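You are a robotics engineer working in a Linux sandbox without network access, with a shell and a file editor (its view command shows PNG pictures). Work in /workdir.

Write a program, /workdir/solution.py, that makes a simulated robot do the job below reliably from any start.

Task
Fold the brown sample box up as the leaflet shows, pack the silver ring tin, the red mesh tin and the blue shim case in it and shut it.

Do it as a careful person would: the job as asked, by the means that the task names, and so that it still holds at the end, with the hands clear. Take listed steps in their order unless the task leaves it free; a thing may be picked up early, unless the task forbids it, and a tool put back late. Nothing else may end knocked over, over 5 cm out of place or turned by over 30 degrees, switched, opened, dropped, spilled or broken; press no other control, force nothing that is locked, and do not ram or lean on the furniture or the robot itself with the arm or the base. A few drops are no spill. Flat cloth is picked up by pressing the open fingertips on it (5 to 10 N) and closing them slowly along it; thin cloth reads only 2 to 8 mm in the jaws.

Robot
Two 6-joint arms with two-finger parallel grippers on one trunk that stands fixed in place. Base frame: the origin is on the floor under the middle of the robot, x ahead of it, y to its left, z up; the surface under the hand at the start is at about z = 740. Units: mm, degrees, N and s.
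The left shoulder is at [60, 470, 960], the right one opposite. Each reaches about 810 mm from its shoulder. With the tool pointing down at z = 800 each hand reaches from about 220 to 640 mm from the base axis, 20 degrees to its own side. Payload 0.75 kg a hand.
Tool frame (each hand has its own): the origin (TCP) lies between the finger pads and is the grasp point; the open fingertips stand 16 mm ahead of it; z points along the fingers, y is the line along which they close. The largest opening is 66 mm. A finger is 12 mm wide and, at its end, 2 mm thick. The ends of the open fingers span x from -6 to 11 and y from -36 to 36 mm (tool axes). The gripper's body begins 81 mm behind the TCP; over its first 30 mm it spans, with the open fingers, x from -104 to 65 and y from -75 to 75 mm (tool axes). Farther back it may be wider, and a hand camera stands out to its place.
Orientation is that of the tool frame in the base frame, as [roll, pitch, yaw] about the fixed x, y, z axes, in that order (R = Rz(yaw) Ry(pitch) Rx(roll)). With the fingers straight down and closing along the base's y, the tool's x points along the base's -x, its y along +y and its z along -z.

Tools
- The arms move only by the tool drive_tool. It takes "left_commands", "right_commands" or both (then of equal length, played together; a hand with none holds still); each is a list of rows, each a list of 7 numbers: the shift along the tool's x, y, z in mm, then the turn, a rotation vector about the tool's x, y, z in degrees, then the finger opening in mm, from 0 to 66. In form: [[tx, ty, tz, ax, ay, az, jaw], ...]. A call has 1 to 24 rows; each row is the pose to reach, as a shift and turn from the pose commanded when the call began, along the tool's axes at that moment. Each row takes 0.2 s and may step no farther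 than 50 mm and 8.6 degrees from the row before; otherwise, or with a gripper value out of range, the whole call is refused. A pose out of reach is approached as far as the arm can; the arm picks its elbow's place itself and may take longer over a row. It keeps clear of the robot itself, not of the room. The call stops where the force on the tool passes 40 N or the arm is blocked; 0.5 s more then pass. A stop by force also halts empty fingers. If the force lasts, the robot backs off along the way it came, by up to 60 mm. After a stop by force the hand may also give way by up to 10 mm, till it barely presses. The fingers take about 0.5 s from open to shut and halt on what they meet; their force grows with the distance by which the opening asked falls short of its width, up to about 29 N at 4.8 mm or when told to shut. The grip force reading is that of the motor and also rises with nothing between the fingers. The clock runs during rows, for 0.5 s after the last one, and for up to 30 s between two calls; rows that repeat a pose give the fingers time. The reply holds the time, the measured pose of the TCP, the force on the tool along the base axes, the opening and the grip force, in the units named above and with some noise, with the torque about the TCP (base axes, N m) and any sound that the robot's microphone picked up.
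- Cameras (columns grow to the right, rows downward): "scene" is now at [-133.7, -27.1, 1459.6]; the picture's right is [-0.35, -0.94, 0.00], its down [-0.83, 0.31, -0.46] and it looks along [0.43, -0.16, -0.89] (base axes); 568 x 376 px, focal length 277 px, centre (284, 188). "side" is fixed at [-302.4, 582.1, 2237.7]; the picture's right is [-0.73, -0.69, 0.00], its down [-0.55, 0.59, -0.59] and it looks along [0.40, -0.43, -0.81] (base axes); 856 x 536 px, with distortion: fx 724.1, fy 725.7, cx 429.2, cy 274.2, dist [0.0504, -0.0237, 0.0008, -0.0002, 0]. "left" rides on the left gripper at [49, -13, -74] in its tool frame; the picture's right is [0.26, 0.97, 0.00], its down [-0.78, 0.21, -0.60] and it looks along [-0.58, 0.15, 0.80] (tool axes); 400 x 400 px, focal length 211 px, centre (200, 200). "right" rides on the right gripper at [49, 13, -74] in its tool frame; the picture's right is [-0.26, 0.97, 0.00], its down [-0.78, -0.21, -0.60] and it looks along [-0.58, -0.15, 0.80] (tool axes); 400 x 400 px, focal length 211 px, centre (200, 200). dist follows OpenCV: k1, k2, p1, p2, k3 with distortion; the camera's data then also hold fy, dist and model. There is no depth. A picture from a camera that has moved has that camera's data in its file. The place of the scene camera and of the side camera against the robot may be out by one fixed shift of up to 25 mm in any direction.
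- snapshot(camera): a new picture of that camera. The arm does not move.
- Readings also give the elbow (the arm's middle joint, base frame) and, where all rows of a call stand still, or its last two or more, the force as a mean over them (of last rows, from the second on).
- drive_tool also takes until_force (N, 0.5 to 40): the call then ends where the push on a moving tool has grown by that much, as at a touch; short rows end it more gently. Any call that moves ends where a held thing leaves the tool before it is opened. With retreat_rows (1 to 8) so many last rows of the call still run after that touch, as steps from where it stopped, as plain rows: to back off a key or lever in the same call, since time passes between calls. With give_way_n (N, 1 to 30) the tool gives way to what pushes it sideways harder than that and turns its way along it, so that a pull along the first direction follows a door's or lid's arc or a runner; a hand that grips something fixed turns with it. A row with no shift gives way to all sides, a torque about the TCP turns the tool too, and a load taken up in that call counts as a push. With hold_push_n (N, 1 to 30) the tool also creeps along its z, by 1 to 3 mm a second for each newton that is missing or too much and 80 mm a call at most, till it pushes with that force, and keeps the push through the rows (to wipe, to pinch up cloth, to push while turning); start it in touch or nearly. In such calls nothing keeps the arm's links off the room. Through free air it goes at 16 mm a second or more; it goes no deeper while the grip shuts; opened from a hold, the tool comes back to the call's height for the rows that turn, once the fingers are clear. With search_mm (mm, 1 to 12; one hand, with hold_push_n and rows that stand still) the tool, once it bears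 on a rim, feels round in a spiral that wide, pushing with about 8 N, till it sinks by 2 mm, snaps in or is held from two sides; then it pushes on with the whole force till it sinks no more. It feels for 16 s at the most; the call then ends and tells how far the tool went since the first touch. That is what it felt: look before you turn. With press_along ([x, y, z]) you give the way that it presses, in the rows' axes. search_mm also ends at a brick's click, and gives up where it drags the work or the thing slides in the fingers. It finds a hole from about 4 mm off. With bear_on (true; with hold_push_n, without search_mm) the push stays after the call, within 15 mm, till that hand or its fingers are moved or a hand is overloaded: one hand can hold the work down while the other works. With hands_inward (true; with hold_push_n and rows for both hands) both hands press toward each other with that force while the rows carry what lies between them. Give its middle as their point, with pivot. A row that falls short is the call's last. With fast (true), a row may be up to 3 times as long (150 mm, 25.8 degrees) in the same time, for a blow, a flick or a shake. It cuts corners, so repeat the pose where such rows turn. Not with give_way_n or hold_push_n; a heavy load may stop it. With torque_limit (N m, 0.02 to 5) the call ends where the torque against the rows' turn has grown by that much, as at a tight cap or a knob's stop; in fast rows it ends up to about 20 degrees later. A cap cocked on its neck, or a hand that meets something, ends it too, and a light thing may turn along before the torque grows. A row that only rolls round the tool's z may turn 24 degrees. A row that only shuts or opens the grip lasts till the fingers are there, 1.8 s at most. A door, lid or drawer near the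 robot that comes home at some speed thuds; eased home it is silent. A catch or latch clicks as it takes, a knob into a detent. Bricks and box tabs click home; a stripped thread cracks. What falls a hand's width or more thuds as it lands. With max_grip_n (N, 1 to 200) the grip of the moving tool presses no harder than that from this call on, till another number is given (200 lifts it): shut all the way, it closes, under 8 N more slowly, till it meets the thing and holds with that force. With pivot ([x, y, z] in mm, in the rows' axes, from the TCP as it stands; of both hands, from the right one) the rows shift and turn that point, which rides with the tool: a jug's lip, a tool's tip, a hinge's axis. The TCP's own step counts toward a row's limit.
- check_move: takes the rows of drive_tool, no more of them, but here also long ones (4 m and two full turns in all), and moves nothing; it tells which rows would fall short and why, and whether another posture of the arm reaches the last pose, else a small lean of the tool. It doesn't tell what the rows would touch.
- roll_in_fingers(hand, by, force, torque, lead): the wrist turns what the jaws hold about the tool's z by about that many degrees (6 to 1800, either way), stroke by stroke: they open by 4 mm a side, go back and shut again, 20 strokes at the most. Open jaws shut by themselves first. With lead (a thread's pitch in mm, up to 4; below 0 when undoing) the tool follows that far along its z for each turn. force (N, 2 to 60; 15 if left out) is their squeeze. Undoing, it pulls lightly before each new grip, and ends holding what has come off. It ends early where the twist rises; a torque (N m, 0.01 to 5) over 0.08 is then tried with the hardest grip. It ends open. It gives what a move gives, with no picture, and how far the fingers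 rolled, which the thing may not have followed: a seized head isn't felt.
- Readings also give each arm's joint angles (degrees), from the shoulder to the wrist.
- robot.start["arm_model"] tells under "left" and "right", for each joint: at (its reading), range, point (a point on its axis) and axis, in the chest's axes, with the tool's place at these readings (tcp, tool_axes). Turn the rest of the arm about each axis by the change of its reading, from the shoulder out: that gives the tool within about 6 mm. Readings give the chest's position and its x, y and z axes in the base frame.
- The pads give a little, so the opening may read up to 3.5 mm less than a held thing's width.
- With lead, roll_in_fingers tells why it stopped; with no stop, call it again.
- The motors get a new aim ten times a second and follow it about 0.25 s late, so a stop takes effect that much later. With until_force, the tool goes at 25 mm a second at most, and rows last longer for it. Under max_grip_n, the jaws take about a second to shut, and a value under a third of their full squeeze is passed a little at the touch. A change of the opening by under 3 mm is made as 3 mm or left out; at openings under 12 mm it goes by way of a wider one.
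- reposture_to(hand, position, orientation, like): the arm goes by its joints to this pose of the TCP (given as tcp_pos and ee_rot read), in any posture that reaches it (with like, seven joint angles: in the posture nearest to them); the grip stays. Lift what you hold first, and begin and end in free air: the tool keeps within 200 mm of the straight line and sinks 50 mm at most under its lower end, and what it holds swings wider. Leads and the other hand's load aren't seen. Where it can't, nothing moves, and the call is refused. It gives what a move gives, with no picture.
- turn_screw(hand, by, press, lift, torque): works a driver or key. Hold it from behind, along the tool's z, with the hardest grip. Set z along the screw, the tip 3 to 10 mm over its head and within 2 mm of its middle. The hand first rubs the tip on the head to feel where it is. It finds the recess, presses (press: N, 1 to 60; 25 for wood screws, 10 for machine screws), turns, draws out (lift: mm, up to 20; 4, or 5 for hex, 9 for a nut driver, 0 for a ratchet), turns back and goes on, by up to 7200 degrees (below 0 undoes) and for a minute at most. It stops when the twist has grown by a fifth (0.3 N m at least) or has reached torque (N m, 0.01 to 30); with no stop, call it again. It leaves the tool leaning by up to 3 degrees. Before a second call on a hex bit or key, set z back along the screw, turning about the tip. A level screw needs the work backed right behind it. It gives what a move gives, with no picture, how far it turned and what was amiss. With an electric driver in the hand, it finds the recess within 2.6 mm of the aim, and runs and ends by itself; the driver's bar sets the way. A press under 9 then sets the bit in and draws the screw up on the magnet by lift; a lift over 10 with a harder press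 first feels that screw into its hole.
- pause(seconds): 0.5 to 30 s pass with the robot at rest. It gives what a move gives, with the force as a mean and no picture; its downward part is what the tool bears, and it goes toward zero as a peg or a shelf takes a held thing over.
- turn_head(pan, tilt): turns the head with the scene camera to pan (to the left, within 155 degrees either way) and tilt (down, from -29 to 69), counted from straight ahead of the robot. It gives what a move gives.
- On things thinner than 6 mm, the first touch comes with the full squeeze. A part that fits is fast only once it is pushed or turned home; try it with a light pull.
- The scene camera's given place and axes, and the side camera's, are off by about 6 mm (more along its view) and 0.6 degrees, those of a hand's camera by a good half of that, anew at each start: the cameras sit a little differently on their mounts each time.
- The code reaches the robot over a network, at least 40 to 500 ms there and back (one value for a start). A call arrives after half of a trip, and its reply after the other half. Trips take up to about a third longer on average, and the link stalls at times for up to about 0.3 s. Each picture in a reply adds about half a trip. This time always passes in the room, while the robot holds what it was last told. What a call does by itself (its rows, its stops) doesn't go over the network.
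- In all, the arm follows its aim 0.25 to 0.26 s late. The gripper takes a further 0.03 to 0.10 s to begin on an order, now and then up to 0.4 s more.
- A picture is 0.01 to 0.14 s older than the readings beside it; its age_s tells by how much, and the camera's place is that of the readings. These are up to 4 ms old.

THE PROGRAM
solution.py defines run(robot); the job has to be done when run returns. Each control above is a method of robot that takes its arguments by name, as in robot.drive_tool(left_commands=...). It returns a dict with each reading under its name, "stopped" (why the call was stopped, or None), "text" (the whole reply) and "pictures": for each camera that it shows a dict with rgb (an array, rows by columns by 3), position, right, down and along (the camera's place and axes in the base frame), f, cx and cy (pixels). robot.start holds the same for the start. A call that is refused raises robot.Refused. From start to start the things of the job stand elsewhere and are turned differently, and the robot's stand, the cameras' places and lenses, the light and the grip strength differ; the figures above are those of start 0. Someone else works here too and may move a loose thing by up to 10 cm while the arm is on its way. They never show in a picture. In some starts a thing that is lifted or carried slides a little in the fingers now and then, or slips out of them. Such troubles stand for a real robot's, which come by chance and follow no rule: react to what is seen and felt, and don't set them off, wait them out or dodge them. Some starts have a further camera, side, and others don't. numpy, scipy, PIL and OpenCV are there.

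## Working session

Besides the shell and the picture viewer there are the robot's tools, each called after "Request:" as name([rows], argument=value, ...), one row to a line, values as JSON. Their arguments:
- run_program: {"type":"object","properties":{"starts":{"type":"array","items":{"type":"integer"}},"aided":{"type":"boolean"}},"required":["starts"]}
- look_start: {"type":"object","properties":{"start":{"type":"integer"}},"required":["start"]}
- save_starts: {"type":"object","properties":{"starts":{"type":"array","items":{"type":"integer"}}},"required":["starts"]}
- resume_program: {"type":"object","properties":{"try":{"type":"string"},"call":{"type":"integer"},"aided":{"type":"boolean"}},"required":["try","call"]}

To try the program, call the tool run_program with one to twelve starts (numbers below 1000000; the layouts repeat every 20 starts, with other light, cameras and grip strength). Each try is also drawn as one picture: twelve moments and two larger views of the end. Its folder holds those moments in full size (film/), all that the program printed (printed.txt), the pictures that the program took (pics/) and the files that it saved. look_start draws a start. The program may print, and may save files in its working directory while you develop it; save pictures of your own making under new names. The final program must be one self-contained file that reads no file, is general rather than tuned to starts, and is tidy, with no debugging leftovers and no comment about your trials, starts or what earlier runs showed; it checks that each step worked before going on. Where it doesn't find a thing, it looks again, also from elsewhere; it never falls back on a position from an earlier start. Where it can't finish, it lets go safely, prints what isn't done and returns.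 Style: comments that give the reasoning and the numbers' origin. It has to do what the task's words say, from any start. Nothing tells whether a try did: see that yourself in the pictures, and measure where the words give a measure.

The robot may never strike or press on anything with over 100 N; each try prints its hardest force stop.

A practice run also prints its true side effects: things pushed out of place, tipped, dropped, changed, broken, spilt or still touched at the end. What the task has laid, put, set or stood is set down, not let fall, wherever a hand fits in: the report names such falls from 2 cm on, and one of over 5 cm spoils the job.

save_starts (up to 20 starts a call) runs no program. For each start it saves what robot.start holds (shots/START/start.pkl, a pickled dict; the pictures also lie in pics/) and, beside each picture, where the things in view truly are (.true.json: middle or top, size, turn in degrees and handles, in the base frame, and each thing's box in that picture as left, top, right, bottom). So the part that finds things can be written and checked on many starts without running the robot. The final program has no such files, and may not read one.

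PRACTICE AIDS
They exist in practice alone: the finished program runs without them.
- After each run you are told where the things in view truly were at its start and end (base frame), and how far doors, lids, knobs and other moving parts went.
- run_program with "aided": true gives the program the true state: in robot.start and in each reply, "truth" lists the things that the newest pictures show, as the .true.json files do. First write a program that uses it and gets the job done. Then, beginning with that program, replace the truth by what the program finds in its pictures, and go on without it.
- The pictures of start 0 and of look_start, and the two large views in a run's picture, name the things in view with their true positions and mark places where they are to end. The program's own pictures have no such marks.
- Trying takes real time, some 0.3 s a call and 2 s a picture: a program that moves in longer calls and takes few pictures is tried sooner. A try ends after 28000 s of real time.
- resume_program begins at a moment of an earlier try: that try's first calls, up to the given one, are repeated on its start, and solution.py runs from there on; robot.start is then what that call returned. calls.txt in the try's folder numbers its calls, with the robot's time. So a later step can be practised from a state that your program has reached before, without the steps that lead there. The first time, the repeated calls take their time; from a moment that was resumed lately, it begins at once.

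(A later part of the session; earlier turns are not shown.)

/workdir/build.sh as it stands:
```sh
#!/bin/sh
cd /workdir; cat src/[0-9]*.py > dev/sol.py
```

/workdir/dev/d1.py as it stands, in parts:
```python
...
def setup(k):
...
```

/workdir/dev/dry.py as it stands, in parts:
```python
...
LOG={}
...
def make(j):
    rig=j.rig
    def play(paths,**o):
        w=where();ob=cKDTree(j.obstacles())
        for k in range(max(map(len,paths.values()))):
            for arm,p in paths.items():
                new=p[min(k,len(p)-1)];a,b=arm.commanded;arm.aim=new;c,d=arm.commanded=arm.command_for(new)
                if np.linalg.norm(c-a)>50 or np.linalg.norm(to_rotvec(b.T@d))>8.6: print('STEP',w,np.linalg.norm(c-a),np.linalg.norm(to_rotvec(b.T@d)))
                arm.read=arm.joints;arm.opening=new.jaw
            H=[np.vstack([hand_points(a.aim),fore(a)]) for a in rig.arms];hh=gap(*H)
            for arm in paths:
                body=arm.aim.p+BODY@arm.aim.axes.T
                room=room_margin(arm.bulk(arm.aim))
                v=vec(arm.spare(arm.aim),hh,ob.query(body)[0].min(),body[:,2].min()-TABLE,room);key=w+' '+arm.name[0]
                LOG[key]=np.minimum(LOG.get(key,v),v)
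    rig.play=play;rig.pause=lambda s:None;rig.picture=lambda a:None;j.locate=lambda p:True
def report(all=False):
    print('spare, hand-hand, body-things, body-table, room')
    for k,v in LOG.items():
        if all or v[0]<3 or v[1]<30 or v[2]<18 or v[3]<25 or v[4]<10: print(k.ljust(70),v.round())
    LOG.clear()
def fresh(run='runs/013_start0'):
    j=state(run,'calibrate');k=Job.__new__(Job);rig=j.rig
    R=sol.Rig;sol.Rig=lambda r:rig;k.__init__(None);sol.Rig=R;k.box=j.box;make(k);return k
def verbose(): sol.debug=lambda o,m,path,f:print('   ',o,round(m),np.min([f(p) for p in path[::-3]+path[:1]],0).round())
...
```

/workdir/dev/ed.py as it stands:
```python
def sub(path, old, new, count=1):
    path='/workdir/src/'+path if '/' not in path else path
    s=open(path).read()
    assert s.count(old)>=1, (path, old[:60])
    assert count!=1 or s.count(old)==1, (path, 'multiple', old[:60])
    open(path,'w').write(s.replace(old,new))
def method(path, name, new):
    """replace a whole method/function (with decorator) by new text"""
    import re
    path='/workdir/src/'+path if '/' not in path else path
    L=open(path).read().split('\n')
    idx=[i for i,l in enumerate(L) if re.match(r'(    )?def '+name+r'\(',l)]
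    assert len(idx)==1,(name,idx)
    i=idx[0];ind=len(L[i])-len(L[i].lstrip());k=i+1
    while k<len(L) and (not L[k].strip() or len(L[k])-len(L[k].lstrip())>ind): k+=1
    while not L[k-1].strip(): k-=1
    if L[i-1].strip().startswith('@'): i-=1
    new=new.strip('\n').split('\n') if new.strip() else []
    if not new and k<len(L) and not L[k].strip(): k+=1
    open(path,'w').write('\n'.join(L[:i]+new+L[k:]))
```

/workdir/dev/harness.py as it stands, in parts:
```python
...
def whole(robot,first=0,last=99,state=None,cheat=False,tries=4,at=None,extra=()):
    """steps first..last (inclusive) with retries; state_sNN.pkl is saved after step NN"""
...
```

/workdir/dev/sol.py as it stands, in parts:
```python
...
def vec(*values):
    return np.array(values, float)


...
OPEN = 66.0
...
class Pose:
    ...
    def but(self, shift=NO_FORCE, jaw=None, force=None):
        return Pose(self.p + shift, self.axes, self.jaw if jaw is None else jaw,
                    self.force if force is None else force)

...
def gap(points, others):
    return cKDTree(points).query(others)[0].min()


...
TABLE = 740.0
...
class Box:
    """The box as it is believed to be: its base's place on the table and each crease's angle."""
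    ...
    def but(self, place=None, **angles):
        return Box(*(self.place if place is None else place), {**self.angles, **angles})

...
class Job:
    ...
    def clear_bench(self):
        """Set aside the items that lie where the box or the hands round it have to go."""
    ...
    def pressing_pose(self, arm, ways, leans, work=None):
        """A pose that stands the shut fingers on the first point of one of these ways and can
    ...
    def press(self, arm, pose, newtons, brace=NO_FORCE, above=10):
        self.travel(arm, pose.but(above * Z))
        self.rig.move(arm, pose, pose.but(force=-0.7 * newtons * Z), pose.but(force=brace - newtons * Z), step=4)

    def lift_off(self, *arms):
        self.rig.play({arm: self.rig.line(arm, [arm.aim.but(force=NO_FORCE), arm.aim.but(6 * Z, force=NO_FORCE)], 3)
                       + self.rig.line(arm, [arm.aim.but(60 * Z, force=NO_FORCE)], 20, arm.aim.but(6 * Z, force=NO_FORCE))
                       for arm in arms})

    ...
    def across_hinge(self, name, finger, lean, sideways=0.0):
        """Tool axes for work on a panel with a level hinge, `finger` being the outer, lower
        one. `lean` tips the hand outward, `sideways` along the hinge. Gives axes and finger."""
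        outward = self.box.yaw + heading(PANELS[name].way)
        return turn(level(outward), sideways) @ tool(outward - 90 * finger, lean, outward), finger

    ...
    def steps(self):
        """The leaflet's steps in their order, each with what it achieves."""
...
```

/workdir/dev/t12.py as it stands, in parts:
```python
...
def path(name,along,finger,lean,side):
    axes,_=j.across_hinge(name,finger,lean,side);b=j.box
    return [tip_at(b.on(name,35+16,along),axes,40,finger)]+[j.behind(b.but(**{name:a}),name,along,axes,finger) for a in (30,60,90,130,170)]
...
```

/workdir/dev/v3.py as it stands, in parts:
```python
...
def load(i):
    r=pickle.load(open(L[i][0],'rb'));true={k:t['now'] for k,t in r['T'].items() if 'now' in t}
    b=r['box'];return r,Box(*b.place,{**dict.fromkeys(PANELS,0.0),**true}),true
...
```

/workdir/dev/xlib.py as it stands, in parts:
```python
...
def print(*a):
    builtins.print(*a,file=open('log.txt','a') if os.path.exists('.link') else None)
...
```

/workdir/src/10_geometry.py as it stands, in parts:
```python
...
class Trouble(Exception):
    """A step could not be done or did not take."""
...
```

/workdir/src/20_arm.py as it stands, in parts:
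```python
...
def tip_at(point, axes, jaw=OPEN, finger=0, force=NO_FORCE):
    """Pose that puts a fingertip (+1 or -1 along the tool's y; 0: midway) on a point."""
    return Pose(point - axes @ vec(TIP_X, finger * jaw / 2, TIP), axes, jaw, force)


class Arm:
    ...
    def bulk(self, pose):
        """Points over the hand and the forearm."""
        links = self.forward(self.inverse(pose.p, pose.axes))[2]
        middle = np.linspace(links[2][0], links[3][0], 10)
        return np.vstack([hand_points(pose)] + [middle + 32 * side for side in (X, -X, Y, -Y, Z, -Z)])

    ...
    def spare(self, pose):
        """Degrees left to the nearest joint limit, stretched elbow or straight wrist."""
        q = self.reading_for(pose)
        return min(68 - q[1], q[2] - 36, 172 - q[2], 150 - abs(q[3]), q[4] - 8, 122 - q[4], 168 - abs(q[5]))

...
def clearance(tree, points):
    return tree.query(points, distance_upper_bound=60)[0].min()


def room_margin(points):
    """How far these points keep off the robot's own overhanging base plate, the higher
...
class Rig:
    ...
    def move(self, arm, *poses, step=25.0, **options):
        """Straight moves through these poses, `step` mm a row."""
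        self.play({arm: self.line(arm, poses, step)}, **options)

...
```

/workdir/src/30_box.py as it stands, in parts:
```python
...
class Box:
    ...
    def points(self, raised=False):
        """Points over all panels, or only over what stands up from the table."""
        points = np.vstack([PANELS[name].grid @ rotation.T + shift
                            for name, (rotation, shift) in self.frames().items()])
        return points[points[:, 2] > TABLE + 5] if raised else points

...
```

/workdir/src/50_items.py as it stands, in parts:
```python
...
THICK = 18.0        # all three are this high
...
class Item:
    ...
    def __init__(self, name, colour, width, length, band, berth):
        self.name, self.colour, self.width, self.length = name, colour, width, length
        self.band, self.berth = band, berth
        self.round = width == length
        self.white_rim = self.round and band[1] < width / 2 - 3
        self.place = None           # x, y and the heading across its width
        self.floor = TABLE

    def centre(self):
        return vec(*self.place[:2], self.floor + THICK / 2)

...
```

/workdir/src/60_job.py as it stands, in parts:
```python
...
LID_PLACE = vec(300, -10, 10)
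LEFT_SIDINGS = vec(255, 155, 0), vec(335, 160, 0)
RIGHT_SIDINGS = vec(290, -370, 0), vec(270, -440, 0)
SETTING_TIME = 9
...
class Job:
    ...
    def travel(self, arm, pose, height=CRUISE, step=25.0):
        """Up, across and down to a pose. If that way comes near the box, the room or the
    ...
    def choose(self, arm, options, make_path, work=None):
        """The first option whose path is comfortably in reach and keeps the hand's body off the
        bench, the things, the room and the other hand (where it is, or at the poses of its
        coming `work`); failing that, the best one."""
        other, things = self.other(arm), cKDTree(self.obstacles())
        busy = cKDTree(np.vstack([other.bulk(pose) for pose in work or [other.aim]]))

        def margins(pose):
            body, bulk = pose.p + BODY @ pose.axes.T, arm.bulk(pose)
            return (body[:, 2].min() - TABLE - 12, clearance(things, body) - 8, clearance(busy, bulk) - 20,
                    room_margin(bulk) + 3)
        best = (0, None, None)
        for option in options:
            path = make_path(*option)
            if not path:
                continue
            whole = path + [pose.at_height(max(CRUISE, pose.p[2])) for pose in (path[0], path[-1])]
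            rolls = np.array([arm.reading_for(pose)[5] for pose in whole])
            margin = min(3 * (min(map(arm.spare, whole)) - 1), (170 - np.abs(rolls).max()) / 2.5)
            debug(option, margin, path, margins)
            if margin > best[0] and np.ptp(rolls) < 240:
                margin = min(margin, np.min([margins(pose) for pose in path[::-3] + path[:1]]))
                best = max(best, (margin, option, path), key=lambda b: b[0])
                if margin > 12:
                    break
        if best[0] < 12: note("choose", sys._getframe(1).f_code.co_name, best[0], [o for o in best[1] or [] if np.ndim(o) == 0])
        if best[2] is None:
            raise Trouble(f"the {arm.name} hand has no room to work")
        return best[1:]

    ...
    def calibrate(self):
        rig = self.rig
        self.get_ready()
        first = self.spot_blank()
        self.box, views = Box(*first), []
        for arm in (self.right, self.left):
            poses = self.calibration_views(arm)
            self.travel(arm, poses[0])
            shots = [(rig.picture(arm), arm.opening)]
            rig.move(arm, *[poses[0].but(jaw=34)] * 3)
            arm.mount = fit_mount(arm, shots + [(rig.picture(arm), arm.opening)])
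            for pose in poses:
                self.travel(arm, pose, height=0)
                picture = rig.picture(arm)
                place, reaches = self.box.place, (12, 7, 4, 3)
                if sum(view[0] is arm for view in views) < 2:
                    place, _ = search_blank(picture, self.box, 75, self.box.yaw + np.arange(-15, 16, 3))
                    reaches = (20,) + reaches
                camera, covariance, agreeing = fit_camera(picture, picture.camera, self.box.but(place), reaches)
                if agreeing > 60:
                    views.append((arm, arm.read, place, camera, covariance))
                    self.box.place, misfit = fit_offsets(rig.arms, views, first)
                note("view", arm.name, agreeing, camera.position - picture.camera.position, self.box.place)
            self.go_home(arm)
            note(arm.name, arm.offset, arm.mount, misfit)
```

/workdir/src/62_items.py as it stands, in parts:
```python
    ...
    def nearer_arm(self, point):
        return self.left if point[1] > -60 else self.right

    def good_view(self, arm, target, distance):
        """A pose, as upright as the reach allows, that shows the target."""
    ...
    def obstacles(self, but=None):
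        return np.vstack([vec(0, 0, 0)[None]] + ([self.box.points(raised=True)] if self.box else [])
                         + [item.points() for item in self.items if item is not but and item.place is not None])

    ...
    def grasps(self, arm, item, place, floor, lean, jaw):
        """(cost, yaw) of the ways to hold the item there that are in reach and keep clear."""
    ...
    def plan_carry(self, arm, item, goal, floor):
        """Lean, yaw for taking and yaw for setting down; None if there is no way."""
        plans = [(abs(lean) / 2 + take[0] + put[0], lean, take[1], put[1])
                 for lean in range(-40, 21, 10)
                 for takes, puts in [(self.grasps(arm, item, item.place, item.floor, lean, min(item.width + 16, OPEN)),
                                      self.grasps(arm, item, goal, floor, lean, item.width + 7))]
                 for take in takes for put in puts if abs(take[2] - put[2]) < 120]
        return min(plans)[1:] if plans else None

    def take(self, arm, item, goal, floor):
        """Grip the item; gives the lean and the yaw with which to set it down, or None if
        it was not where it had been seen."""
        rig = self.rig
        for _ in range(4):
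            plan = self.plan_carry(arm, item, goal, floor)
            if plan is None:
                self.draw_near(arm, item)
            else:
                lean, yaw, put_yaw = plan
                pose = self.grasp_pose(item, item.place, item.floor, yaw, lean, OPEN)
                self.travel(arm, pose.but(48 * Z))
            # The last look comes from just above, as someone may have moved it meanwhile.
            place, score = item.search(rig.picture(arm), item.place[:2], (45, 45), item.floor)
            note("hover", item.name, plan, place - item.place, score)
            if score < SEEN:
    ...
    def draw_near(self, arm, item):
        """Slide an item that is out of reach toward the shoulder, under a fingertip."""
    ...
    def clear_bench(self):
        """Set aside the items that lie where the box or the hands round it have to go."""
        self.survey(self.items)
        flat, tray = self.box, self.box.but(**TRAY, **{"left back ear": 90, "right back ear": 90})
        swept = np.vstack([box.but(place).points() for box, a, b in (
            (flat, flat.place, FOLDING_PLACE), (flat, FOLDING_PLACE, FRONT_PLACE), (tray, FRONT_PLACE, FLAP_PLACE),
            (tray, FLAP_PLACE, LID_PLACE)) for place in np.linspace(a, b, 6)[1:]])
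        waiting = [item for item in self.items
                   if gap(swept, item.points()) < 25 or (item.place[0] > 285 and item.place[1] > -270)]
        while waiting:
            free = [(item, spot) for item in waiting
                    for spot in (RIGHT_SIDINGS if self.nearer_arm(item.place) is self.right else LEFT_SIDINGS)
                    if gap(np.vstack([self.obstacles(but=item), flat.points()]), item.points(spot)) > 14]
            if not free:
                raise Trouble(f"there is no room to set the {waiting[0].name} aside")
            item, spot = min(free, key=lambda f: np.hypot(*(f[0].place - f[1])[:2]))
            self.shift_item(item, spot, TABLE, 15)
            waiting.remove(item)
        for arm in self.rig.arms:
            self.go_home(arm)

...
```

```bash
cd /workdir && sed -i 's/k.box=j.box;make(k)/k.box=j.box;rig.clicks=0;make(k)/' dev/dry.py && sed -i 's/rig.pause=lambda s:None;/rig.pause=lambda s:None;rig.reply={"right_grip_force":0};/' dev/dry.py && python3 dev/d1.py 1 17 0 -v
```

```text
LAYOUT 0 [ 336. -141.   14.] [array([269., 116.,  -3.]), array([ 301., -361.,  -14.]), array([430.,  79.,  24.])]
making room
the right side
the left side
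the left front ear
the right front ear
the left back ear
   choose swing_ear 2.5117548518294255 [32, 180]
the right back ear
   choose swing_ear 0.9843574351353053 [16, 180]
the front wall
   travel crease_roll 1 25
   travel raise_front 1 38.71221397133786
   travel lock_front 1 25
the back wall's crease
the left wing
the flap
the right wing
the back wall
   travel look_from 2 50
packing the silver ring tin
packing the red mesh tin
packing the blue shim case
shutting the lid
   travel shut 1 25
  -> [array([279.,  35.,  10.]), array([293., -63.,  10.]), array([331., -12.,  10.])] 21
spare, hand-hand, body-things, body-table, room
raise_side:right side>start_fold:right side>kink:right side>travel r   [35. 58. 58. 40.  7.]
raise_side:right side>start_fold:right side>kink:right side r          [33. 99. 52. 29.  1.]
raise_side:right side>fold_over:right side>travel r                    [ 35. 109.  59.  38.   2.]
raise_side:left side>start_fold:left side>kink:left side l             [ 26. 104.  11.  29.  18.]
fold_ear:right back ear>swing_ear:right back ear r                     [16. 54. 44. 58. -2.]
fold_front>crease_roll>travel r                                        [-1. 87. 71. 75. 13.]
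fold_front>crease_roll r                                               [-0. 41. 10. 54. 16.]
fold_front>lock_front r                                                [ 9. 30. 34. 87. 55.]
fold_front>lock_front>click_home r                                     [25. 35. 17. 82. 99.]
fold_wing>fold_tab:left wing>lift_off r                                [15. 66. 15. 29. 98.]
fold_wing>fold_tab:right wing>drag>release_tray r                      [ 30. 110.  70. 114.   8.]
fold_wing>fold_tab:right wing>lift_off l                               [15. 68.  3. 47. 81.]
raise_back>grip_tray>travel r                                          [24. 72. 90. 62.  9.]
raise_back>grip_tray r                                                 [ 22. 279.  60.  38.   4.]
raise_back>release_tray r                                              [ 22. 208.  60.  38.   4.]
pack>shift_item>take l                                                 [ 29. 310.  18.  60.  22.]
shut>grip_tray>travel r                                                [24. 54. 90. 62.  9.]
shut>grip_tray r                                                       [ 22. 101.  60.  38.   4.]
shut>travel l                                                          [  3. 109.  19. 172. 125.]
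shut l                                                                 [ 21.  27.   8. 104.   8.]
shut>release_tray r                                                    [22. 80. 60. 38.  4.]
shut>go_home>travel r                                                  [ 21.  28. 103.  92.  30.]
shut r                                                                 [ 14.  27.  35.  58. 136.]
shut>lift_off l                                                        [ 28.  29.   8. 104.  11.]
shut>lift_off r                                                        [ 14.  29.  39.  58. 154.]
```

```bash
cd /workdir && cat > dev/t20.py <<'EOF'
from d1 import *
j=setup(0);j.clear_bench();report()
def parts(points):
    x,y,z=points.T;foot=x-0.3*(z-TABLE)
    L=np.max([y + 290, 0.9 * (y + 540 - 0.5 * foot), 405 - foot, z - 1005], 0);k=L.argmin();return L[k].round(),points[k].round()
for place in ((395,-56,0),(395,-45,0),(385,-50,0),(415,-50,0),(405,-50,-4)):
    j.box=Box(*place);o=[]
    for arm in (j.right,j.left):
        name=arm.name+' side';ax,f=j.across_hinge(name,arm.side,45)
        p=tip_at(j.box.on(name,48,-15),ax,40,f);B=arm.bulk(p)
        o.append((parts(B) if arm is j.right else (room_margin(B).round(),gap(j.case.points(),B).round(),gap(j.ring.points(),B).round()),round(arm.spare(p))))
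    print(place,o)
EOF
python3 dev/t20.py; python3 - <<'EOF'
import json,glob
for k in range(20):
    T={}
    for f in glob.glob(f'/workdir/shots/{k}/pics/*.true.json'):
        for t in json.load(open(f))['things']: T[t['name']]=t
    print(k,[(n[:6],[int(c) for c in t['centre'][:2]],int(t['yaw']+90)) for n,t in sorted(T.items()) if n in('brown sample box','silver ring tin','red mesh tin','blue shim case')],[n for n in T if 'box' not in n and 'tin' not in n and 'case' not in n])
EOF
```

```text
spare, hand-hand, body-things, body-table, room
(395, -56, 0) [((np.float64(6.0), array([ 488., -306.,  845.])), 33), ((np.float64(28.0), np.float64(11.0), np.float64(53.0)), 26)]
(395, -45, 0) [((np.float64(15.0), array([ 488., -295.,  845.])), 33), ((np.float64(17.0), np.float64(11.0), np.float64(53.0)), 27)]
(385, -50, 0) [((np.float64(15.0), array([ 478., -300.,  845.])), 34), ((np.float64(22.0), np.float64(2.0), np.float64(47.0)), 26)]
(415, -50, 0) [((np.float64(2.0), array([ 508., -300.,  845.])), 32), ((np.float64(22.0), np.float64(24.0), np.float64(68.0)), 26)]
(405, -50, -4) [((np.float64(9.0), array([ 480., -306.,  845.])), 33), ((np.float64(20.0), np.float64(30.0), np.float64(72.0)), 26)]
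0 [('blue s', [430, 79], 24), ('brown ', [336, -141], 14), ('red me', [301, -361], -14), ('silver', [269, 116], -3)] []
1 [('blue s', [397, 102], 22), ('brown ', [294, -82], 6), ('red me', [373, -280], -4), ('silver', [272, 80], -30)] []
2 [('blue s', [373, 60], 32), ('brown ', [340, -176], 3), ('red me', [407, -389], -23), ('silver', [226, 64], 23)] []
3 [('blue s', [520, 38], 1), ('brown ', [311, -135], -1), ('red me', [337, -388], 0), ('silver', [241, 65], 18)] []
4 [('blue s', [359, 65], 15), ('brown ', [360, -149], -9), ('red me', [314, -387], 2), ('silver', [274, 40], 22)] []
5 [('blue s', [405, 63], 36), ('brown ', [337, -161], 4), ('red me', [252, -348], 16), ('silver', [308, 46], -1)] []
6 [('blue s', [445, 102], -1), ('brown ', [398, -152], 35), ('red me', [282, -371], -7), ('silver', [312, 103], 23)] []
7 [('blue s', [497, 74], -6), ('brown ', [356, -162], 9), ('red me', [225, -379], 12), ('silver', [305, 53], 12)] []
8 [('blue s', [526, 59], -19), ('brown ', [408, -148], -19), ('red me', [235, -368], -33), ('silver', [269, 112], 16)] []
9 [('blue s', [382, 138], -14), ('brown ', [325, -165], 11), ('red me', [280, -399], 16), ('silver', [277, 38], 10)] []
10 [('blue s', [418, 80], 23), ('brown ', [324, -160], 4), ('red me', [239, -352], -22), ('silver', [245, 66], -16)] []
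11 [('blue s', [449, 100], 43), ('brown ', [314, -179], 28), ('red me', [247, -387], -8), ('silver', [223, 87], -3)] []
12 [('blue s', [490, 48], -25), ('brown ', [384, -180], 8), ('red me', [338, -389], -9), ('silver', [246, 71], 22)] []
13 [('blue s', [373, 88], -11), ('brown ', [374, -135], -5), ('red me', [312, -331], -18), ('silver', [300, 104], 2)] []
14 [('blue s', [403, 78], -12), ('brown ', [385, -159], -5), ('red me', [303, -395], -3), ('silver', [326, 136], 10)] []
15 [('blue s', [504, 41], 7), ('brown ', [394, -175], -20), ('red me', [260, -428], -6), ('silver', [281, 9], -8)] []
16 [('blue s', [476, 77], 34), ('brown ', [366, -154], -5), ('red me', [253, -381], 25), ('silver', [317, 134], 18)] []
17 [('blue s', [506, 29], 27), ('brown ', [336, -136], -10), ('red me', [222, -355], -31), ('silver', [268, 105], -27)] []
18 [('blue s', [450, 107], -4), ('brown ', [285, -132], 22), ('red me', [289, -380], -5), ('silver', [285, 70], 12)] []
19 [('blue s', [537, 42], -23), ('brown ', [379, -114], -2), ('red me', [270, -371], -20), ('silver', [316, 52], -29)] []
```

```bash
cd /workdir && python3 - <<'EOF'
import sys;sys.path.insert(0,'dev')
from ed import *
sub('60_job.py','best = (0, None, None)','best = (-7, None, None)')
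EOF
./build.sh; cat > dev/t20.py <<'EOF'
from d1 import *
import copy
j=setup(0);j.clear_bench();report()
for place in ((395,-56,0),(400,-50,-3),(395,-46,0),(390,-48,-3),(385,-48,0),(390,-48,4),(380,-45,0)):
    sol.FOLDING_PLACE=vec(*place);j.box=Box(*place);N=[]
    sol.note=lambda *a:N.append((a[1],round(a[2]))) if a[0]=='choose' else None
    try:
        for name,step,*args in j.steps()[2:8]: step(*args)
    except Trouble as e: print(name,e)
    print(place,N,np.min(list(LOG.values()),0).round());LOG.clear()
EOF
python3 dev/t20.py
```

```text
spare, hand-hand, body-things, body-table, room
(395, -56, 0) [('swing_ear', 3), ('swing_ear', 1)] [ 4. 41. 11. 29. -2.]
(400, -50, -3) [('swing_ear', 11), ('swing_ear', 4), ('swing_ear', 4)] [ 4. 37. 20. 29. -0.]
(395, -46, 0) [('swing_ear', 3), ('swing_ear', 8)] [ 5. 40. 13. 29.  3.]
(390, -48, -3) [('swing_ear', 10), ('swing_ear', 4), ('swing_ear', 6)] [ 7. 38. 14. 29.  3.]
(385, -48, 0) [('swing_ear', 10), ('swing_ear', 10), ('swing_ear', 2), ('swing_ear', 9)] [ 4. 41. 12. 29.  6.]
(390, -48, 4) [('swing_ear', 9), ('swing_ear', 1), ('swing_ear', 9)] [ 2. 29. 11. 29.  5.]
(380, -45, 0) [('swing_ear', 6), ('swing_ear', 5), ('swing_ear', 3), ('swing_ear', 9)] [ 1. 39. 13. 29.  2.]
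```

```bash
cd /workdir && sed -i 's/^FOLDING_PLACE = .*/FOLDING_PLACE = vec(394, -47, -1)/' src/60_job.py && ./build.sh
(python3 dev/d1.py 1 2 1 2 3 4 5 6 7 8 9 10 > /tmp/a.txt 2>&1 & python3 dev/d1.py 1 2 11 12 13 14 15 16 17 18 19 > /tmp/b.txt 2>&1; wait); cat /tmp/a.txt /tmp/b.txt | grep -v -E "^spare|start_fold|fold_over" | sed 's/array//g; s/  */ /g'
```

```text
LAYOUT 1 [294. -82. 6.] [([272., 80., -30.]), ([ 373., -280., -4.]), ([397., 102., 22.])]
 -> [([255., 155., 0.]), ([ 290., -370., 0.]), ([335., 160., 0.])] 3
LAYOUT 2 [ 340. -176. 3.] [([226., 64., 23.]), ([ 407., -389., -23.]), ([373., 60., 32.])]
 -> [([255., 155., 0.]), ([ 407., -389., -23.]), ([335., 160., 0.])] 3
LAYOUT 3 [ 311. -135. -1.] [([241., 65., 18.]), ([ 337., -388., 0.]), ([520., 38., 1.])]
 -> [([255., 155., 0.]), ([ 337., -388., 0.]), ([335., 160., 0.])] 3
LAYOUT 4 [ 360. -149. -9.] [([274., 40., 22.]), ([ 314., -387., 2.]), ([359., 65., 15.])]
 -> [([255., 155., 0.]), ([ 314., -387., 2.]), ([335., 160., 0.])] 3
raise_side:right side>to_folding_place>slide r [ 8. 121. 45. 55. 9.]
LAYOUT 5 [ 337. -161. 4.] [([308., 46., -1.]), ([ 252., -348., 16.]), ([405., 63., 36.])]
 FAIL making room the left hand has no room to work
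 -> [([335., 160., 0.]), ([ 252., -348., 16.]), ([179., 330., 36.])] 3
clear_bench>shift_item>take>draw_near l [ 3. 271. 66. 72. -27.]
LAYOUT 6 [ 398. -152. 35.] [([312., 103., 23.]), ([ 282., -371., -7.]), ([445., 102., -1.])]
 FAIL making room the left hand has no room to work
 -> [([335., 160., 0.]), ([ 282., -371., -7.]), ([293., 247., -1.])] 2
clear_bench>shift_item>take>draw_near l [ 3. 309. 66. 78. -25.]
LAYOUT 7 [ 356. -162. 9.] [([305., 53., 12.]), ([ 225., -379., 12.]), ([497., 74., -6.])]
 FAIL making room the left hand has no room to work
 -> [([335., 160., 0.]), ([ 225., -379., 12.]), ([290., 262., -6.])] 2
clear_bench>shift_item>take>draw_near l [ -5. 293. 66. 78. -24.]
LAYOUT 8 [ 408. -148. -19.] [([269., 112., 16.]), ([ 235., -368., -33.]), ([526., 59., -19.])]
 -> [([255., 155., 0.]), ([ 235., -368., -33.]), ([335., 160., 0.])] 3
LAYOUT 9 [ 325. -165. 11.] [([277., 38., 10.]), ([ 280., -399., 16.]), ([382., 138., -14.])]
 -> [([255., 155., 0.]), ([ 280., -399., 16.]), ([335., 160., 0.])] 2
LAYOUT 10 [ 324. -160. 4.] [([245., 66., -16.]), ([ 239., -352., -22.]), ([418., 80., 23.])]
 -> [([255., 155., 0.]), ([ 239., -352., -22.]), ([335., 160., 0.])] 2
LAYOUT 11 [ 314. -179. 28.] [([223., 87., -3.]), ([ 247., -387., -8.]), ([449., 100., 43.])]
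 -> [([255., 155., 0.]), ([ 247., -387., -8.]), ([335., 160., 0.])] 3
LAYOUT 12 [ 384. -180. 8.] [([246., 71., 22.]), ([ 338., -389., -9.]), ([490., 48., -25.])]
 -> [([255., 155., 0.]), ([ 338., -389., -9.]), ([335., 160., 0.])] 3
raise_side:right side>to_folding_place>slide>press r [20. 90. 38. 56. 6.]
raise_side:right side>to_folding_place>slide r [15. 88. 38. 56. 6.]
LAYOUT 13 [ 374. -135. -5.] [([300., 104., 2.]), ([ 312., -331., -18.]), ([373., 88., -11.])]
 FAIL making room the left hand has no room to work
 -> [([335., 160., 0.]), ([ 312., -331., -18.]), ([151., 359., -11.])] 3
clear_bench>shift_item>take>draw_near l [ -1. 296. 66. 78. -44.]
LAYOUT 14 [ 385. -159. -5.] [([326., 136., 10.]), ([ 303., -395., -3.]), ([403., 78., -12.])]
 FAIL making room the left hand has no room to work
 -> [([335., 160., 0.]), ([ 303., -395., -3.]), ([173., 341., -12.])] 3
clear_bench>shift_item>take>draw_near l [ 2. 285. 66. 66. -32.]
LAYOUT 15 [ 394. -175. -20.] [([281., 9., -8.]), ([ 260., -428., -6.]), ([504., 41., 7.])]
 -> [([255., 155., 0.]), ([ 260., -428., -6.]), ([335., 160., 0.])] 3
LAYOUT 16 [ 366. -154. -5.] [([317., 134., 18.]), ([ 253., -381., 25.]), ([476., 77., 34.])]
 FAIL making room the left hand has no room to work
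 -> [([335., 160., 0.]), ([ 253., -381., 25.]), ([171., 365., 34.])] 3
clear_bench>shift_item>take>draw_near l [ -7. 291. 66. 45. -38.]
LAYOUT 17 [ 336. -136. -10.] [([268., 105., -27.]), ([ 222., -355., -31.]), ([506., 29., 27.])]
 -> [([255., 155., 0.]), ([ 222., -355., -31.]), ([335., 160., 0.])] 3
LAYOUT 18 [ 285. -132. 22.] [([285., 70., 12.]), ([ 289., -380., -5.]), ([450., 107., -4.])]
 -> [([255., 155., 0.]), ([ 289., -380., -5.]), ([335., 160., 0.])] 3
LAYOUT 19 [ 379. -114. -2.] [([316., 52., -29.]), ([ 270., -371., -20.]), ([537., 42., -23.])]
 FAIL making room the left hand has no room to work
 -> [([335., 160., 0.]), ([ 270., -371., -20.]), ([329., 229., -23.])] 2
clear_bench>shift_item>take>draw_near l [ 0. 291. 66. 78. -15.]
```

```bash
cd /workdir && python3 - <<'EOF'
import sys;sys.path.insert(0,'dev')
from ed import *
sub('60_job.py','LEFT_SIDINGS = vec(255, 155, 0), vec(335, 160, 0)\nRIGHT_SIDINGS = vec(290, -370, 0), vec(270, -440, 0)','LEFT_SIDINGS = vec(248, 158, 90), vec(328, 160, 0)\nRIGHT_SIDINGS = vec(280, -370, 0), vec(270, -440, 0)')
method('62_items.py','draw_near','''
    def nudge(self, arm, item):
        """An item that cannot be gripped where it lies is slid, under a fingertip, to the
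        nearest place where it can."""
        start, kerbs = item.place, self.box.points(raised=item.floor > TABLE)
        things = cKDTree(np.vstack([self.obstacles(but=item), kerbs]))
        for distance, way in product((20, 45, 70, 100), map(level, range(0, 360, 30))):
            places = np.linspace(start, start + distance * way, 5)
            x, y, _ = places[-1]
            room = [clearance(things, item.points(place)) for place in places]
            if (215 < x < 600 and -450 < y < 180 and min(room[1:]) > min(room[0], 5)
                    and any(self.grasps(arm, item, places[-1], item.floor, lean, item.wide) for lean in (0, -20))):
                break
        else:
            raise Trouble(f"there is no room to grip the {item.name}")
        tops = [vec(*place[:2], item.floor + THICK) for place in places]
        self.press(arm, self.pressing_pose(arm, [tops], (0, 15, 30, 40, 48)), 4)
        self.rig.move(arm, arm.aim.but(distance * way, force=1.5 * way - 4 * Z), step=8)
        self.lift_off(arm)
        item.place = places[-1]
        self.travel(arm, self.good_view(arm, item.centre(), 170))
''')
sub('62_items.py','self.draw_near(arm, item)','self.nudge(arm, item)')
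sub('62_items.py','min(item.width + 16, OPEN)','item.wide',0)
sub('50_items.py','''        self.round = width == length
''','''        self.round = width == length
        self.wide = min(width + 16, OPEN)       # the opening with which to go down round it
''')
sub('62_items.py','''            free = [(item, spot) for item in waiting
                    for spot in (RIGHT_SIDINGS if self.nearer_arm(item.place) is self.right else LEFT_SIDINGS)
                    if gap(np.vstack([self.obstacles(but=item), flat.points()]), item.points(spot)) > 14]
            if not free:
                raise Trouble(f"there is no room to set the {waiting[0].name} aside")
            item, spot = min(free, key=lambda f: np.hypot(*(f[0].place - f[1])[:2]))
''','''            moves = []
            for item in waiting:
                arm, taken = self.nearer_arm(item.place), np.vstack([self.obstacles(but=item), flat.points()])
                sidings = LEFT_SIDINGS if arm is self.left else RIGHT_SIDINGS
                moves += [(rank + 2 * (self.plan_carry(arm, item, spot, TABLE) is None), item, spot)
                          for rank, spot in enumerate(sidings if item.round else sidings[::-1])
                          if gap(taken, item.points(spot)) > 14]
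            if not moves:
                raise Trouble(f"there is no room to set the {waiting[0].name} aside")
            _, item, spot = min(moves, key=lambda move: move[0])
''')
EOF
./build.sh; (python3 dev/d1.py 1 2 1 2 3 4 5 6 7 8 9 10 > /tmp/a.txt 2>&1 & python3 dev/d1.py 1 2 11 12 13 14 15 16 17 18 19 > /tmp/b.txt 2>&1; wait); cat /tmp/a.txt /tmp/b.txt | grep -v -E "^spare|start_fold|fold_over" | sed 's/array//g; s/  */ /g; s/^\(LAYOUT [0-9]*\).*/\1/' | tr '\n' ' ' | sed 's/LAYOUT/\n/g'
cat > solution.py <<'EOF'
import sys; sys.path.insert(0,'/workdir/dev')
from harness import *
def run(robot): whole(robot,tries=2)
EOF
```

```text
 1  -> [([248., 158., 90.]), ([ 280., -370., 0.]), ([328., 160., 0.])] 5 
 2  -> [([248., 158., 90.]), ([ 407., -389., -23.]), ([328., 160., 0.])] 3 
 3  FAIL making room the blue shim case could not be set in its place  -> [([248., 158., 90.]), ([ 337., -388., 0.]), ([553., 135., 1.])] 12 
 4  -> [([248., 158., 90.]), ([ 314., -387., 2.]), ([328., 160., 0.])] 3 raise_side:right side>to_folding_place>slide r [ 8. 121. 45. 55. 9.] 
 5  -> [([248., 158., 90.]), ([ 252., -348., 16.]), ([328., 160., 0.])] 3 
 6  -> [([248., 158., 90.]), ([ 282., -371., -7.]), ([328., 160., 0.])] 3 
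 7  FAIL making room the blue shim case could not be set in its place  -> [([248., 158., 90.]), ([ 225., -379., 12.]), ([550., 136., -6.])] 12 
 8  -> [([248., 158., 90.]), ([ 235., -368., -33.]), ([328., 160., 0.])] 6 clear_bench>shift_item>take>travel l [ -2. 251. 120. 130. 31.] 
 9  -> [([248., 158., 90.]), ([ 280., -399., 16.]), ([328., 160., 0.])] 3 
 10  -> [([248., 158., 90.]), ([ 239., -352., -22.]), ([328., 160., 0.])] 3 
 11  -> [([248., 158., 90.]), ([ 247., -387., -8.]), ([328., 160., 0.])] 3 
 12  -> [([248., 158., 90.]), ([ 338., -389., -9.]), ([328., 160., 0.])] 4 raise_side:right side>to_folding_place>slide>press r [20. 90. 38. 56. 6.] raise_side:right side>to_folding_place>slide r [15. 88. 38. 56. 6.] 
 13  -> [([248., 158., 90.]), ([ 312., -331., -18.]), ([328., 160., 0.])] 3 
 14  -> [([248., 158., 90.]), ([ 303., -395., -3.]), ([328., 160., 0.])] 3 
 15  FAIL making room the blue shim case could not be set in its place  -> [([248., 158., 90.]), ([ 260., -428., -6.]), ([551., 138., 7.])] 12 
 16  -> [([248., 158., 90.]), ([ 253., -381., 25.]), ([328., 160., 0.])] 3 
 17  FAIL making room the blue shim case could not be set in its place  -> [([248., 158., 90.]), ([ 222., -355., -31.]), ([576., 136., 27.])] 12 clear_bench>shift_item>take>nudge l [ 6. 267. 65. 66. 9.] 
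 18  -> [([248., 158., 90.]), ([ 289., -380., -5.]), ([328., 160., 0.])] 4 
 19  -> [([248., 158., 90.]), ([ 270., -371., -20.]), ([328., 160., 0.])] 6 clear_bench>shift_item>take>travel l [ 2. 195. 120. 130. 49.] 
```

```bash
cd /workdir && cat > dev/t20.py <<'EOF'
from d1 import *
for k in (3,17,8):
  j=setup(k);j.ring.place=vec(248,158,90);it=j.case;a=j.left;print(k,it.place)
  for lean in range(-40,41,10):
    f=lambda L:[tuple(round(x) for x in w) for w in L]
    print(lean,f(j.grasps(a,it,it.place,TABLE,lean,56)),'|',[f(j.grasps(a,it,vec(*s),TABLE,lean,47)) for s in((328,160,0),(335,155,0),(335,155,30),(335,155,-30),(340,160,90))])
EOF
python3 dev/t20.py
```

```text
3 [520.  38.   1.]
-40 [(9, -89, 85)] | [[(10, 90, -156)], [(10, 90, -155)], [], [(9, 60, -142)], [(9, 0, -137)]]
-30 [(10, -89, 69)] | [[(10, 90, -155)], [(10, 90, -154)], [], [(9, 60, -138)], [(8, 0, -115)]]
-20 [(14, -89, 57)] | [[(10, 90, -152)], [(10, 90, -152)], [], [(9, 60, -131)], [(6, 0, -87), (10, 180, 146)]]
-10 [] | [[(10, 90, -148)], [(4, -90, 54), (10, 90, -147)], [], [(8, 60, -122)], [(4, 0, -63), (9, 180, 140)]]
0 [] | [[(3, -90, 40), (9, 90, -139)], [(3, -90, 40), (9, 90, -139)], [(1, -60, 10)], [(5, -120, 70), (7, 60, -109)], [(3, 0, -48), (9, 180, 131)]]
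10 [] | [[(2, -90, 32)], [(2, -90, 32)], [(1, -60, 8)], [(4, -120, 57)], [(3, 0, -39), (8, 180, 116)]]
20 [(17, 91, -122)] | [[(2, -90, 27)], [(2, -90, 28)], [(0, -60, 7)], [(3, -120, 48)], [(6, 180, 92)]]
30 [(12, 91, -110)] | [[(2, -90, 25)], [(2, -90, 26)], [(0, -60, 7)], [(3, -120, 42)], []]
40 [(10, 91, -93)] | [[(2, -90, 24)], [(2, -90, 25)], [(6, -60, 7)], [(8, -120, 38)], []]
17 [506.  29.  27.]
-40 [(5, -63, 64)] | [[(10, 90, -156)], [(10, 90, -155)], [], [(9, 60, -142)], [(9, 0, -137)]]
-30 [(2, -63, 36)] | [[(10, 90, -155)], [(10, 90, -154)], [], [(9, 60, -138)], [(8, 0, -115)]]
-20 [(5, -63, 25)] | [[(10, 90, -152)], [(10, 90, -152)], [], [(9, 60, -131)], [(6, 0, -87), (10, 180, 146)]]
-10 [] | [[(10, 90, -148)], [(4, -90, 54), (10, 90, -147)], [], [(8, 60, -122)], [(4, 0, -63), (9, 180, 140)]]
0 [] | [[(3, -90, 40), (9, 90, -139)], [(3, -90, 40), (9, 90, -139)], [(1, -60, 10)], [(5, -120, 70), (7, 60, -109)], [(3, 0, -48), (9, 180, 131)]]
10 [] | [[(2, -90, 32)], [(2, -90, 32)], [(1, -60, 8)], [(4, -120, 57)], [(3, 0, -39), (8, 180, 116)]]
20 [(12, 117, -154)] | [[(2, -90, 27)], [(2, -90, 28)], [(0, -60, 7)], [(3, -120, 48)], [(6, 180, 92)]]
30 [(9, 117, -142)] | [[(2, -90, 25)], [(2, -90, 26)], [(0, -60, 7)], [(3, -120, 42)], []]
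40 [(8, 117, -112)] | [[(2, -90, 24)], [(2, -90, 25)], [(6, -60, 7)], [(8, -120, 38)], []]
8 [526.  59. -19.]
-40 [] | [[(10, 90, -156)], [(10, 90, -155)], [], [(9, 60, -142)], [(9, 0, -137)]]
-30 [] | [[(10, 90, -155)], [(10, 90, -154)], [], [(9, 60, -138)], [(8, 0, -115)]]
-20 [] | [[(10, 90, -152)], [(10, 90, -152)], [], [(9, 60, -131)], [(6, 0, -87), (10, 180, 146)]]
-10 [] | [[(10, 90, -148)], [(4, -90, 54), (10, 90, -147)], [], [(8, 60, -122)], [(4, 0, -63), (9, 180, 140)]]
0 [] | [[(3, -90, 40), (9, 90, -139)], [(3, -90, 40), (9, 90, -139)], [(1, -60, 10)], [(5, -120, 70), (7, 60, -109)], [(3, 0, -48), (9, 180, 131)]]
10 [] | [[(2, -90, 32)], [(2, -90, 32)], [(1, -60, 8)], [(4, -120, 57)], [(3, 0, -39), (8, 180, 116)]]
20 [] | [[(2, -90, 27)], [(2, -90, 28)], [(0, -60, 7)], [(3, -120, 48)], [(6, 180, 92)]]
30 [] | [[(2, -90, 25)], [(2, -90, 26)], [(0, -60, 7)], [(3, -120, 42)], []]
40 [] | [[(2, -90, 24)], [(2, -90, 25)], [(6, -60, 7)], [(8, -120, 38)], []]
```

```bash
cd /workdir && python3 - <<'EOF'
import sys;sys.path.insert(0,'dev')
from ed import *
sub('60_job.py','vec(248, 158, 90), vec(328, 160, 0)','vec(248, 156, 90), vec(330, 153, 0)')
method('62_items.py','plan_carry','''
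    def planner(self, arm, item, goal, floor):
        """Function that gives, for a place of the item, the lean and the yaws with which to
        take it there and set it down at the goal; None if there is no way."""
        puts = {lean: self.grasps(arm, item, goal, floor, lean, item.width + 7) for lean in range(-40, 21, 10)}

        def plan(place):
            plans = [(abs(lean) / 2 + take[0] + put[0], lean, take[1], put[1]) for lean in puts if puts[lean]
                     for take in self.grasps(arm, item, place, item.floor, lean, item.wide)
                     for put in puts[lean] if abs(take[2] - put[2]) < 120]
            return min(plans)[1:] if plans else None
        return plan if any(puts.values()) else None
''')
sub('62_items.py','''        rig = self.rig
        for _ in range(4):
            plan = self.plan_carry(arm, item, goal, floor)
            if plan is None:
                self.nudge(arm, item)''','''        rig, planner = self.rig, self.planner(arm, item, goal, floor)
        if planner is None:
            raise Trouble(f"there is no room to set the {item.name} down")
        for _ in range(4):
            plan = planner(item.place)
            if plan is None:
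                self.nudge(arm, item, planner)''')
sub('62_items.py','def nudge(self, arm, item):','def nudge(self, arm, item, planner):')
sub('62_items.py','''            if (215 < x < 600 and -450 < y < 180 and min(room[1:]) > min(room[0], 5)
                    and any(self.grasps(arm, item, places[-1], item.floor, lean, item.wide) for lean in (0, -20))):
''','''            if 215 < x < 600 and -450 < y < 180 and min(room[1:]) > min(room[0], 5) and planner(places[-2]) and planner(places[-1]):
''')
sub('62_items.py','''                moves += [(rank + 2 * (self.plan_carry(arm, item, spot, TABLE) is None), item, spot)
                          for rank, spot in enumerate(sidings if item.round else sidings[::-1])
                          if gap(taken, item.points(spot)) > 14]
''','''                moves += [(rank, item, spot) for rank, spot in enumerate(sidings if item.round else sidings[::-1])
                          if gap(taken, item.points(spot)) > 14 and self.planner(arm, item, spot, TABLE)]
''')
EOF
./build.sh; (python3 dev/d1.py 1 3 1 2 3 4 5 6 7 8 9 10 > /tmp/a.txt 2>&1 & python3 dev/d1.py 1 3 11 12 13 14 15 16 17 18 19 > /tmp/b.txt 2>&1; wait); cat /tmp/a.txt /tmp/b.txt | grep -v -E "^spare|start_fold|fold_over" | sed 's/array//g; s/  */ /g; s/^\(LAYOUT [0-9]*\).*/\1/' | tr '\n' ' ' | sed 's/LAYOUT/\n/g'; echo; grep start_fold /tmp/a.txt | head -4
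```

```text
 1  -> [([248., 156., 90.]), ([ 280., -370., 0.]), ([330., 153., 0.])] 5 
 2  -> [([248., 156., 90.]), ([ 407., -389., -23.]), ([330., 153., 0.])] 4 
 3  -> [([248., 156., 90.]), ([ 337., -388., 0.]), ([330., 153., 0.])] 4 clear_bench>shift_item>take>travel l [ 2. 238. 115. 127. 39.] 
 4  -> [([248., 156., 90.]), ([ 314., -387., 2.]), ([330., 153., 0.])] 4 raise_side:right side>to_folding_place>slide r [ 8. 121. 45. 55. 9.] 
 5  -> [([248., 156., 90.]), ([ 252., -348., 16.]), ([330., 153., 0.])] 4 
 6  -> [([248., 156., 90.]), ([ 282., -371., -7.]), ([330., 153., 0.])] 4 
 7  -> [([248., 156., 90.]), ([ 225., -379., 12.]), ([330., 153., 0.])] 4 
 8  -> [([248., 156., 90.]), ([ 235., -368., -33.]), ([330., 153., 0.])] 5 clear_bench>shift_item>take>travel l [ 1. 251. 120. 130. 31.] 
 9  -> [([248., 156., 90.]), ([ 280., -399., 16.]), ([330., 153., 0.])] 4 
 10  -> [([248., 156., 90.]), ([ 239., -352., -22.]), ([330., 153., 0.])] 4 
 11  -> [([248., 156., 90.]), ([ 247., -387., -8.]), ([330., 153., 0.])] 4 
 12  -> [([248., 156., 90.]), ([ 338., -389., -9.]), ([330., 153., 0.])] 5 clear_bench>shift_item>take>travel l [ 3. 236. 115. 127. 30.] raise_side:right side>to_folding_place>slide>press r [20. 90. 38. 56. 6.] raise_side:right side>to_folding_place>slide r [15. 88. 38. 56. 6.] 
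 13  -> [([248., 156., 90.]), ([ 312., -331., -18.]), ([330., 153., 0.])] 4 
 14  -> [([248., 156., 90.]), ([ 303., -395., -3.]), ([330., 153., 0.])] 4 
 15  -> [([248., 156., 90.]), ([ 260., -428., -6.]), ([330., 153., 0.])] 5 clear_bench>shift_item>take>travel l [ 3. 152. 115. 127. 43.] 
 16  -> [([248., 156., 90.]), ([ 253., -381., 25.]), ([330., 153., 0.])] 4 
 17  -> [([248., 156., 90.]), ([ 222., -355., -31.]), ([330., 153., 0.])] 4 clear_bench>shift_item>take>travel l [ 0. 244. 115. 127. 30.] 
 18  -> [([248., 156., 90.]), ([ 289., -380., -5.]), ([330., 153., 0.])] 4 
 19  -> [([248., 156., 90.]), ([ 270., -371., -20.]), ([330., 153., 0.])] 4 
raise_side:right side>start_fold:right side>kink:right side r          [33. 99. 72. 29. 10.]
raise_side:left side>start_fold:left side>kink:left side l             [ 27. 104.  18.  29.   9.]
raise_side:right side>start_fold:right side>kink:right side r          [33. 99. 60. 29. 10.]
raise_side:left side>start_fold:left side>kink:left side l             [ 27. 104.  18.  29.   9.]
```

Request:
run_program(starts=[0], aided=true)

```text
start 0: the program ran to its end; ended at 580 s after 199 calls; force stops 0; side effects: none; picture: runs/057_start0/film.png
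truly, at the start (base frame, mm): brown sample box middle [336.0, -141.0, 741.0], turned -76.0 degrees; silver ring tin middle [269.0, 116.0, 749.0], turned -93.0 degrees; brown sample box inside top [338.0, -141.0, 743.0], turned -76.0 degrees; red mesh tin middle [301.0, -361.0, 749.0], turned -104.0 degrees; blue shim case middle [430.0, 79.0, 749.0], turned -66.0 degrees; brown sample box left back ear middle [398.0, -10.0, 741.0], turned to 0.0 degrees (shut 90.0, open 0.0); brown sample box left side middle [310.0, -31.0, 741.0], turned to 0.0 degrees (shut 90.0, open 0.0); brown sample box left lid wing middle [486.0, 1.0, 741.0], turned to 0.0 degrees (shut 90.0, open 0.0); brown sample box left front ear middle [220.0, -53.0, 741.0], turned to -0.0 degrees (shut 90.0, open 0.0); brown sample box back wall middle [425.0, -120.0, 741.0], turned to -0.0 degrees (shut 90.0, open 0.0); brown sample box right side middle [363.0, -251.0, 741.0], turned to 0.0 degrees (shut 90.0, open 0.0); brown sample box right back ear middle [450.0, -230.0, 741.0], turned to 0.0 degrees (shut 90.0, open 0.0); brown sample box lid middle [508.0, -100.0, 741.0], turned to -0.0 degrees (shut 90.0, open 0.0); brown sample box right front ear middle [272.0, -273.0, 741.0], turned to -0.0 degrees (shut 90.0, open 0.0); brown sample box front wall middle [248.0, -162.0, 741.0], turned to -0.0 degrees (shut 90.0, open 0.0); brown sample box wall top middle [224.0, -168.0, 741.0], turned to -0.0 degrees (shut 90.0, open 0.0)
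truly, at the end (base frame, mm): brown sample box middle [391.0, -51.0, 742.0], turned -89.0 degrees; silver ring tin middle [247.0, 155.0, 749.0], turned -63.0 degrees; brown sample box inside top [393.0, -51.0, 743.0], turned -89.0 degrees; red mesh tin middle [301.0, -361.0, 749.0], turned -104.0 degrees; blue shim case middle [329.0, 153.0, 749.0], turned -91.0 degrees; brown sample box right front ear middle [324.0, -123.0, 769.0], turned to 85.4 degrees (shut 90.0, open 0.0); brown sample box left side middle [389.0, 45.0, 763.0], turned to 76.5 degrees (shut 90.0, open 0.0); brown sample box left front ear middle [321.0, 18.0, 769.0], turned to 84.6 degrees (shut 90.0, open 0.0); brown sample box right side middle [393.0, -148.0, 763.0], turned to 76.6 degrees (shut 90.0, open 0.0); brown sample box left back ear middle [478.0, 54.0, 761.0], turned to -16.5 degrees (shut 90.0, open 0.0); brown sample box right back ear middle [482.0, -152.0, 761.0], turned to -14.3 degrees (shut 90.0, open 0.0); brown sample box inner wall middle [251.0, -54.0, 742.0], turned to 0.0 degrees (shut 90.0, open 0.0); brown sample box wall top middle [275.0, -54.0, 742.0], turned to 0.1 degrees (shut 90.0, open 0.0); brown sample box front wall middle [300.0, -53.0, 742.0], turned to -0.0 degrees (shut 90.0, open 0.0); brown sample box left lid wing middle [568.0, 55.0, 742.0], turned to 0.0 degrees (shut 90.0, open 0.0); brown sample box back wall middle [482.0, -49.0, 742.0], turned to 0.0 degrees (shut 90.0, open 0.0)
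truly, parts that move: brown sample box left back ear turns from 90 (shut) to 0 (open) degrees: 0 at the start, -34.8 to 0 on the way, -16.5 at the end; brown sample box left side turns from 90 (shut) to 0 (open) degrees: 0 at the start, 0 to 148.1 on the way, 76.5 at the end; brown sample box left lid wing turns from 90 (shut) to 0 (open) degrees: 0 at the start, 0 to 0 on the way, 0 at the end; brown sample box left front ear turns from 90 (shut) to 0 (open) degrees: -0 at the start, -34.9 to 142.6 on the way, 84.6 at the end; brown sample box back wall turns from 90 (shut) to 0 (open) degrees: -0 at the start, -0 to 0.3 on the way, 0 at the end; brown sample box right side turns from 90 (shut) to 0 (open) degrees: 0 at the start, 0 to 147.2 on the way, 76.6 at the end; brown sample box right back ear turns from 90 (shut) to 0 (open) degrees: 0 at the start, -30.6 to 0.1 on the way, -14.3 at the end; brown sample box lid turns from 90 (shut) to 0 (open) degrees: -0 at the start, -0 to -0 on the way, 0 at the end
fold_ear: the left hand has no room to work
fold_ear: the left hand has no room to work
```

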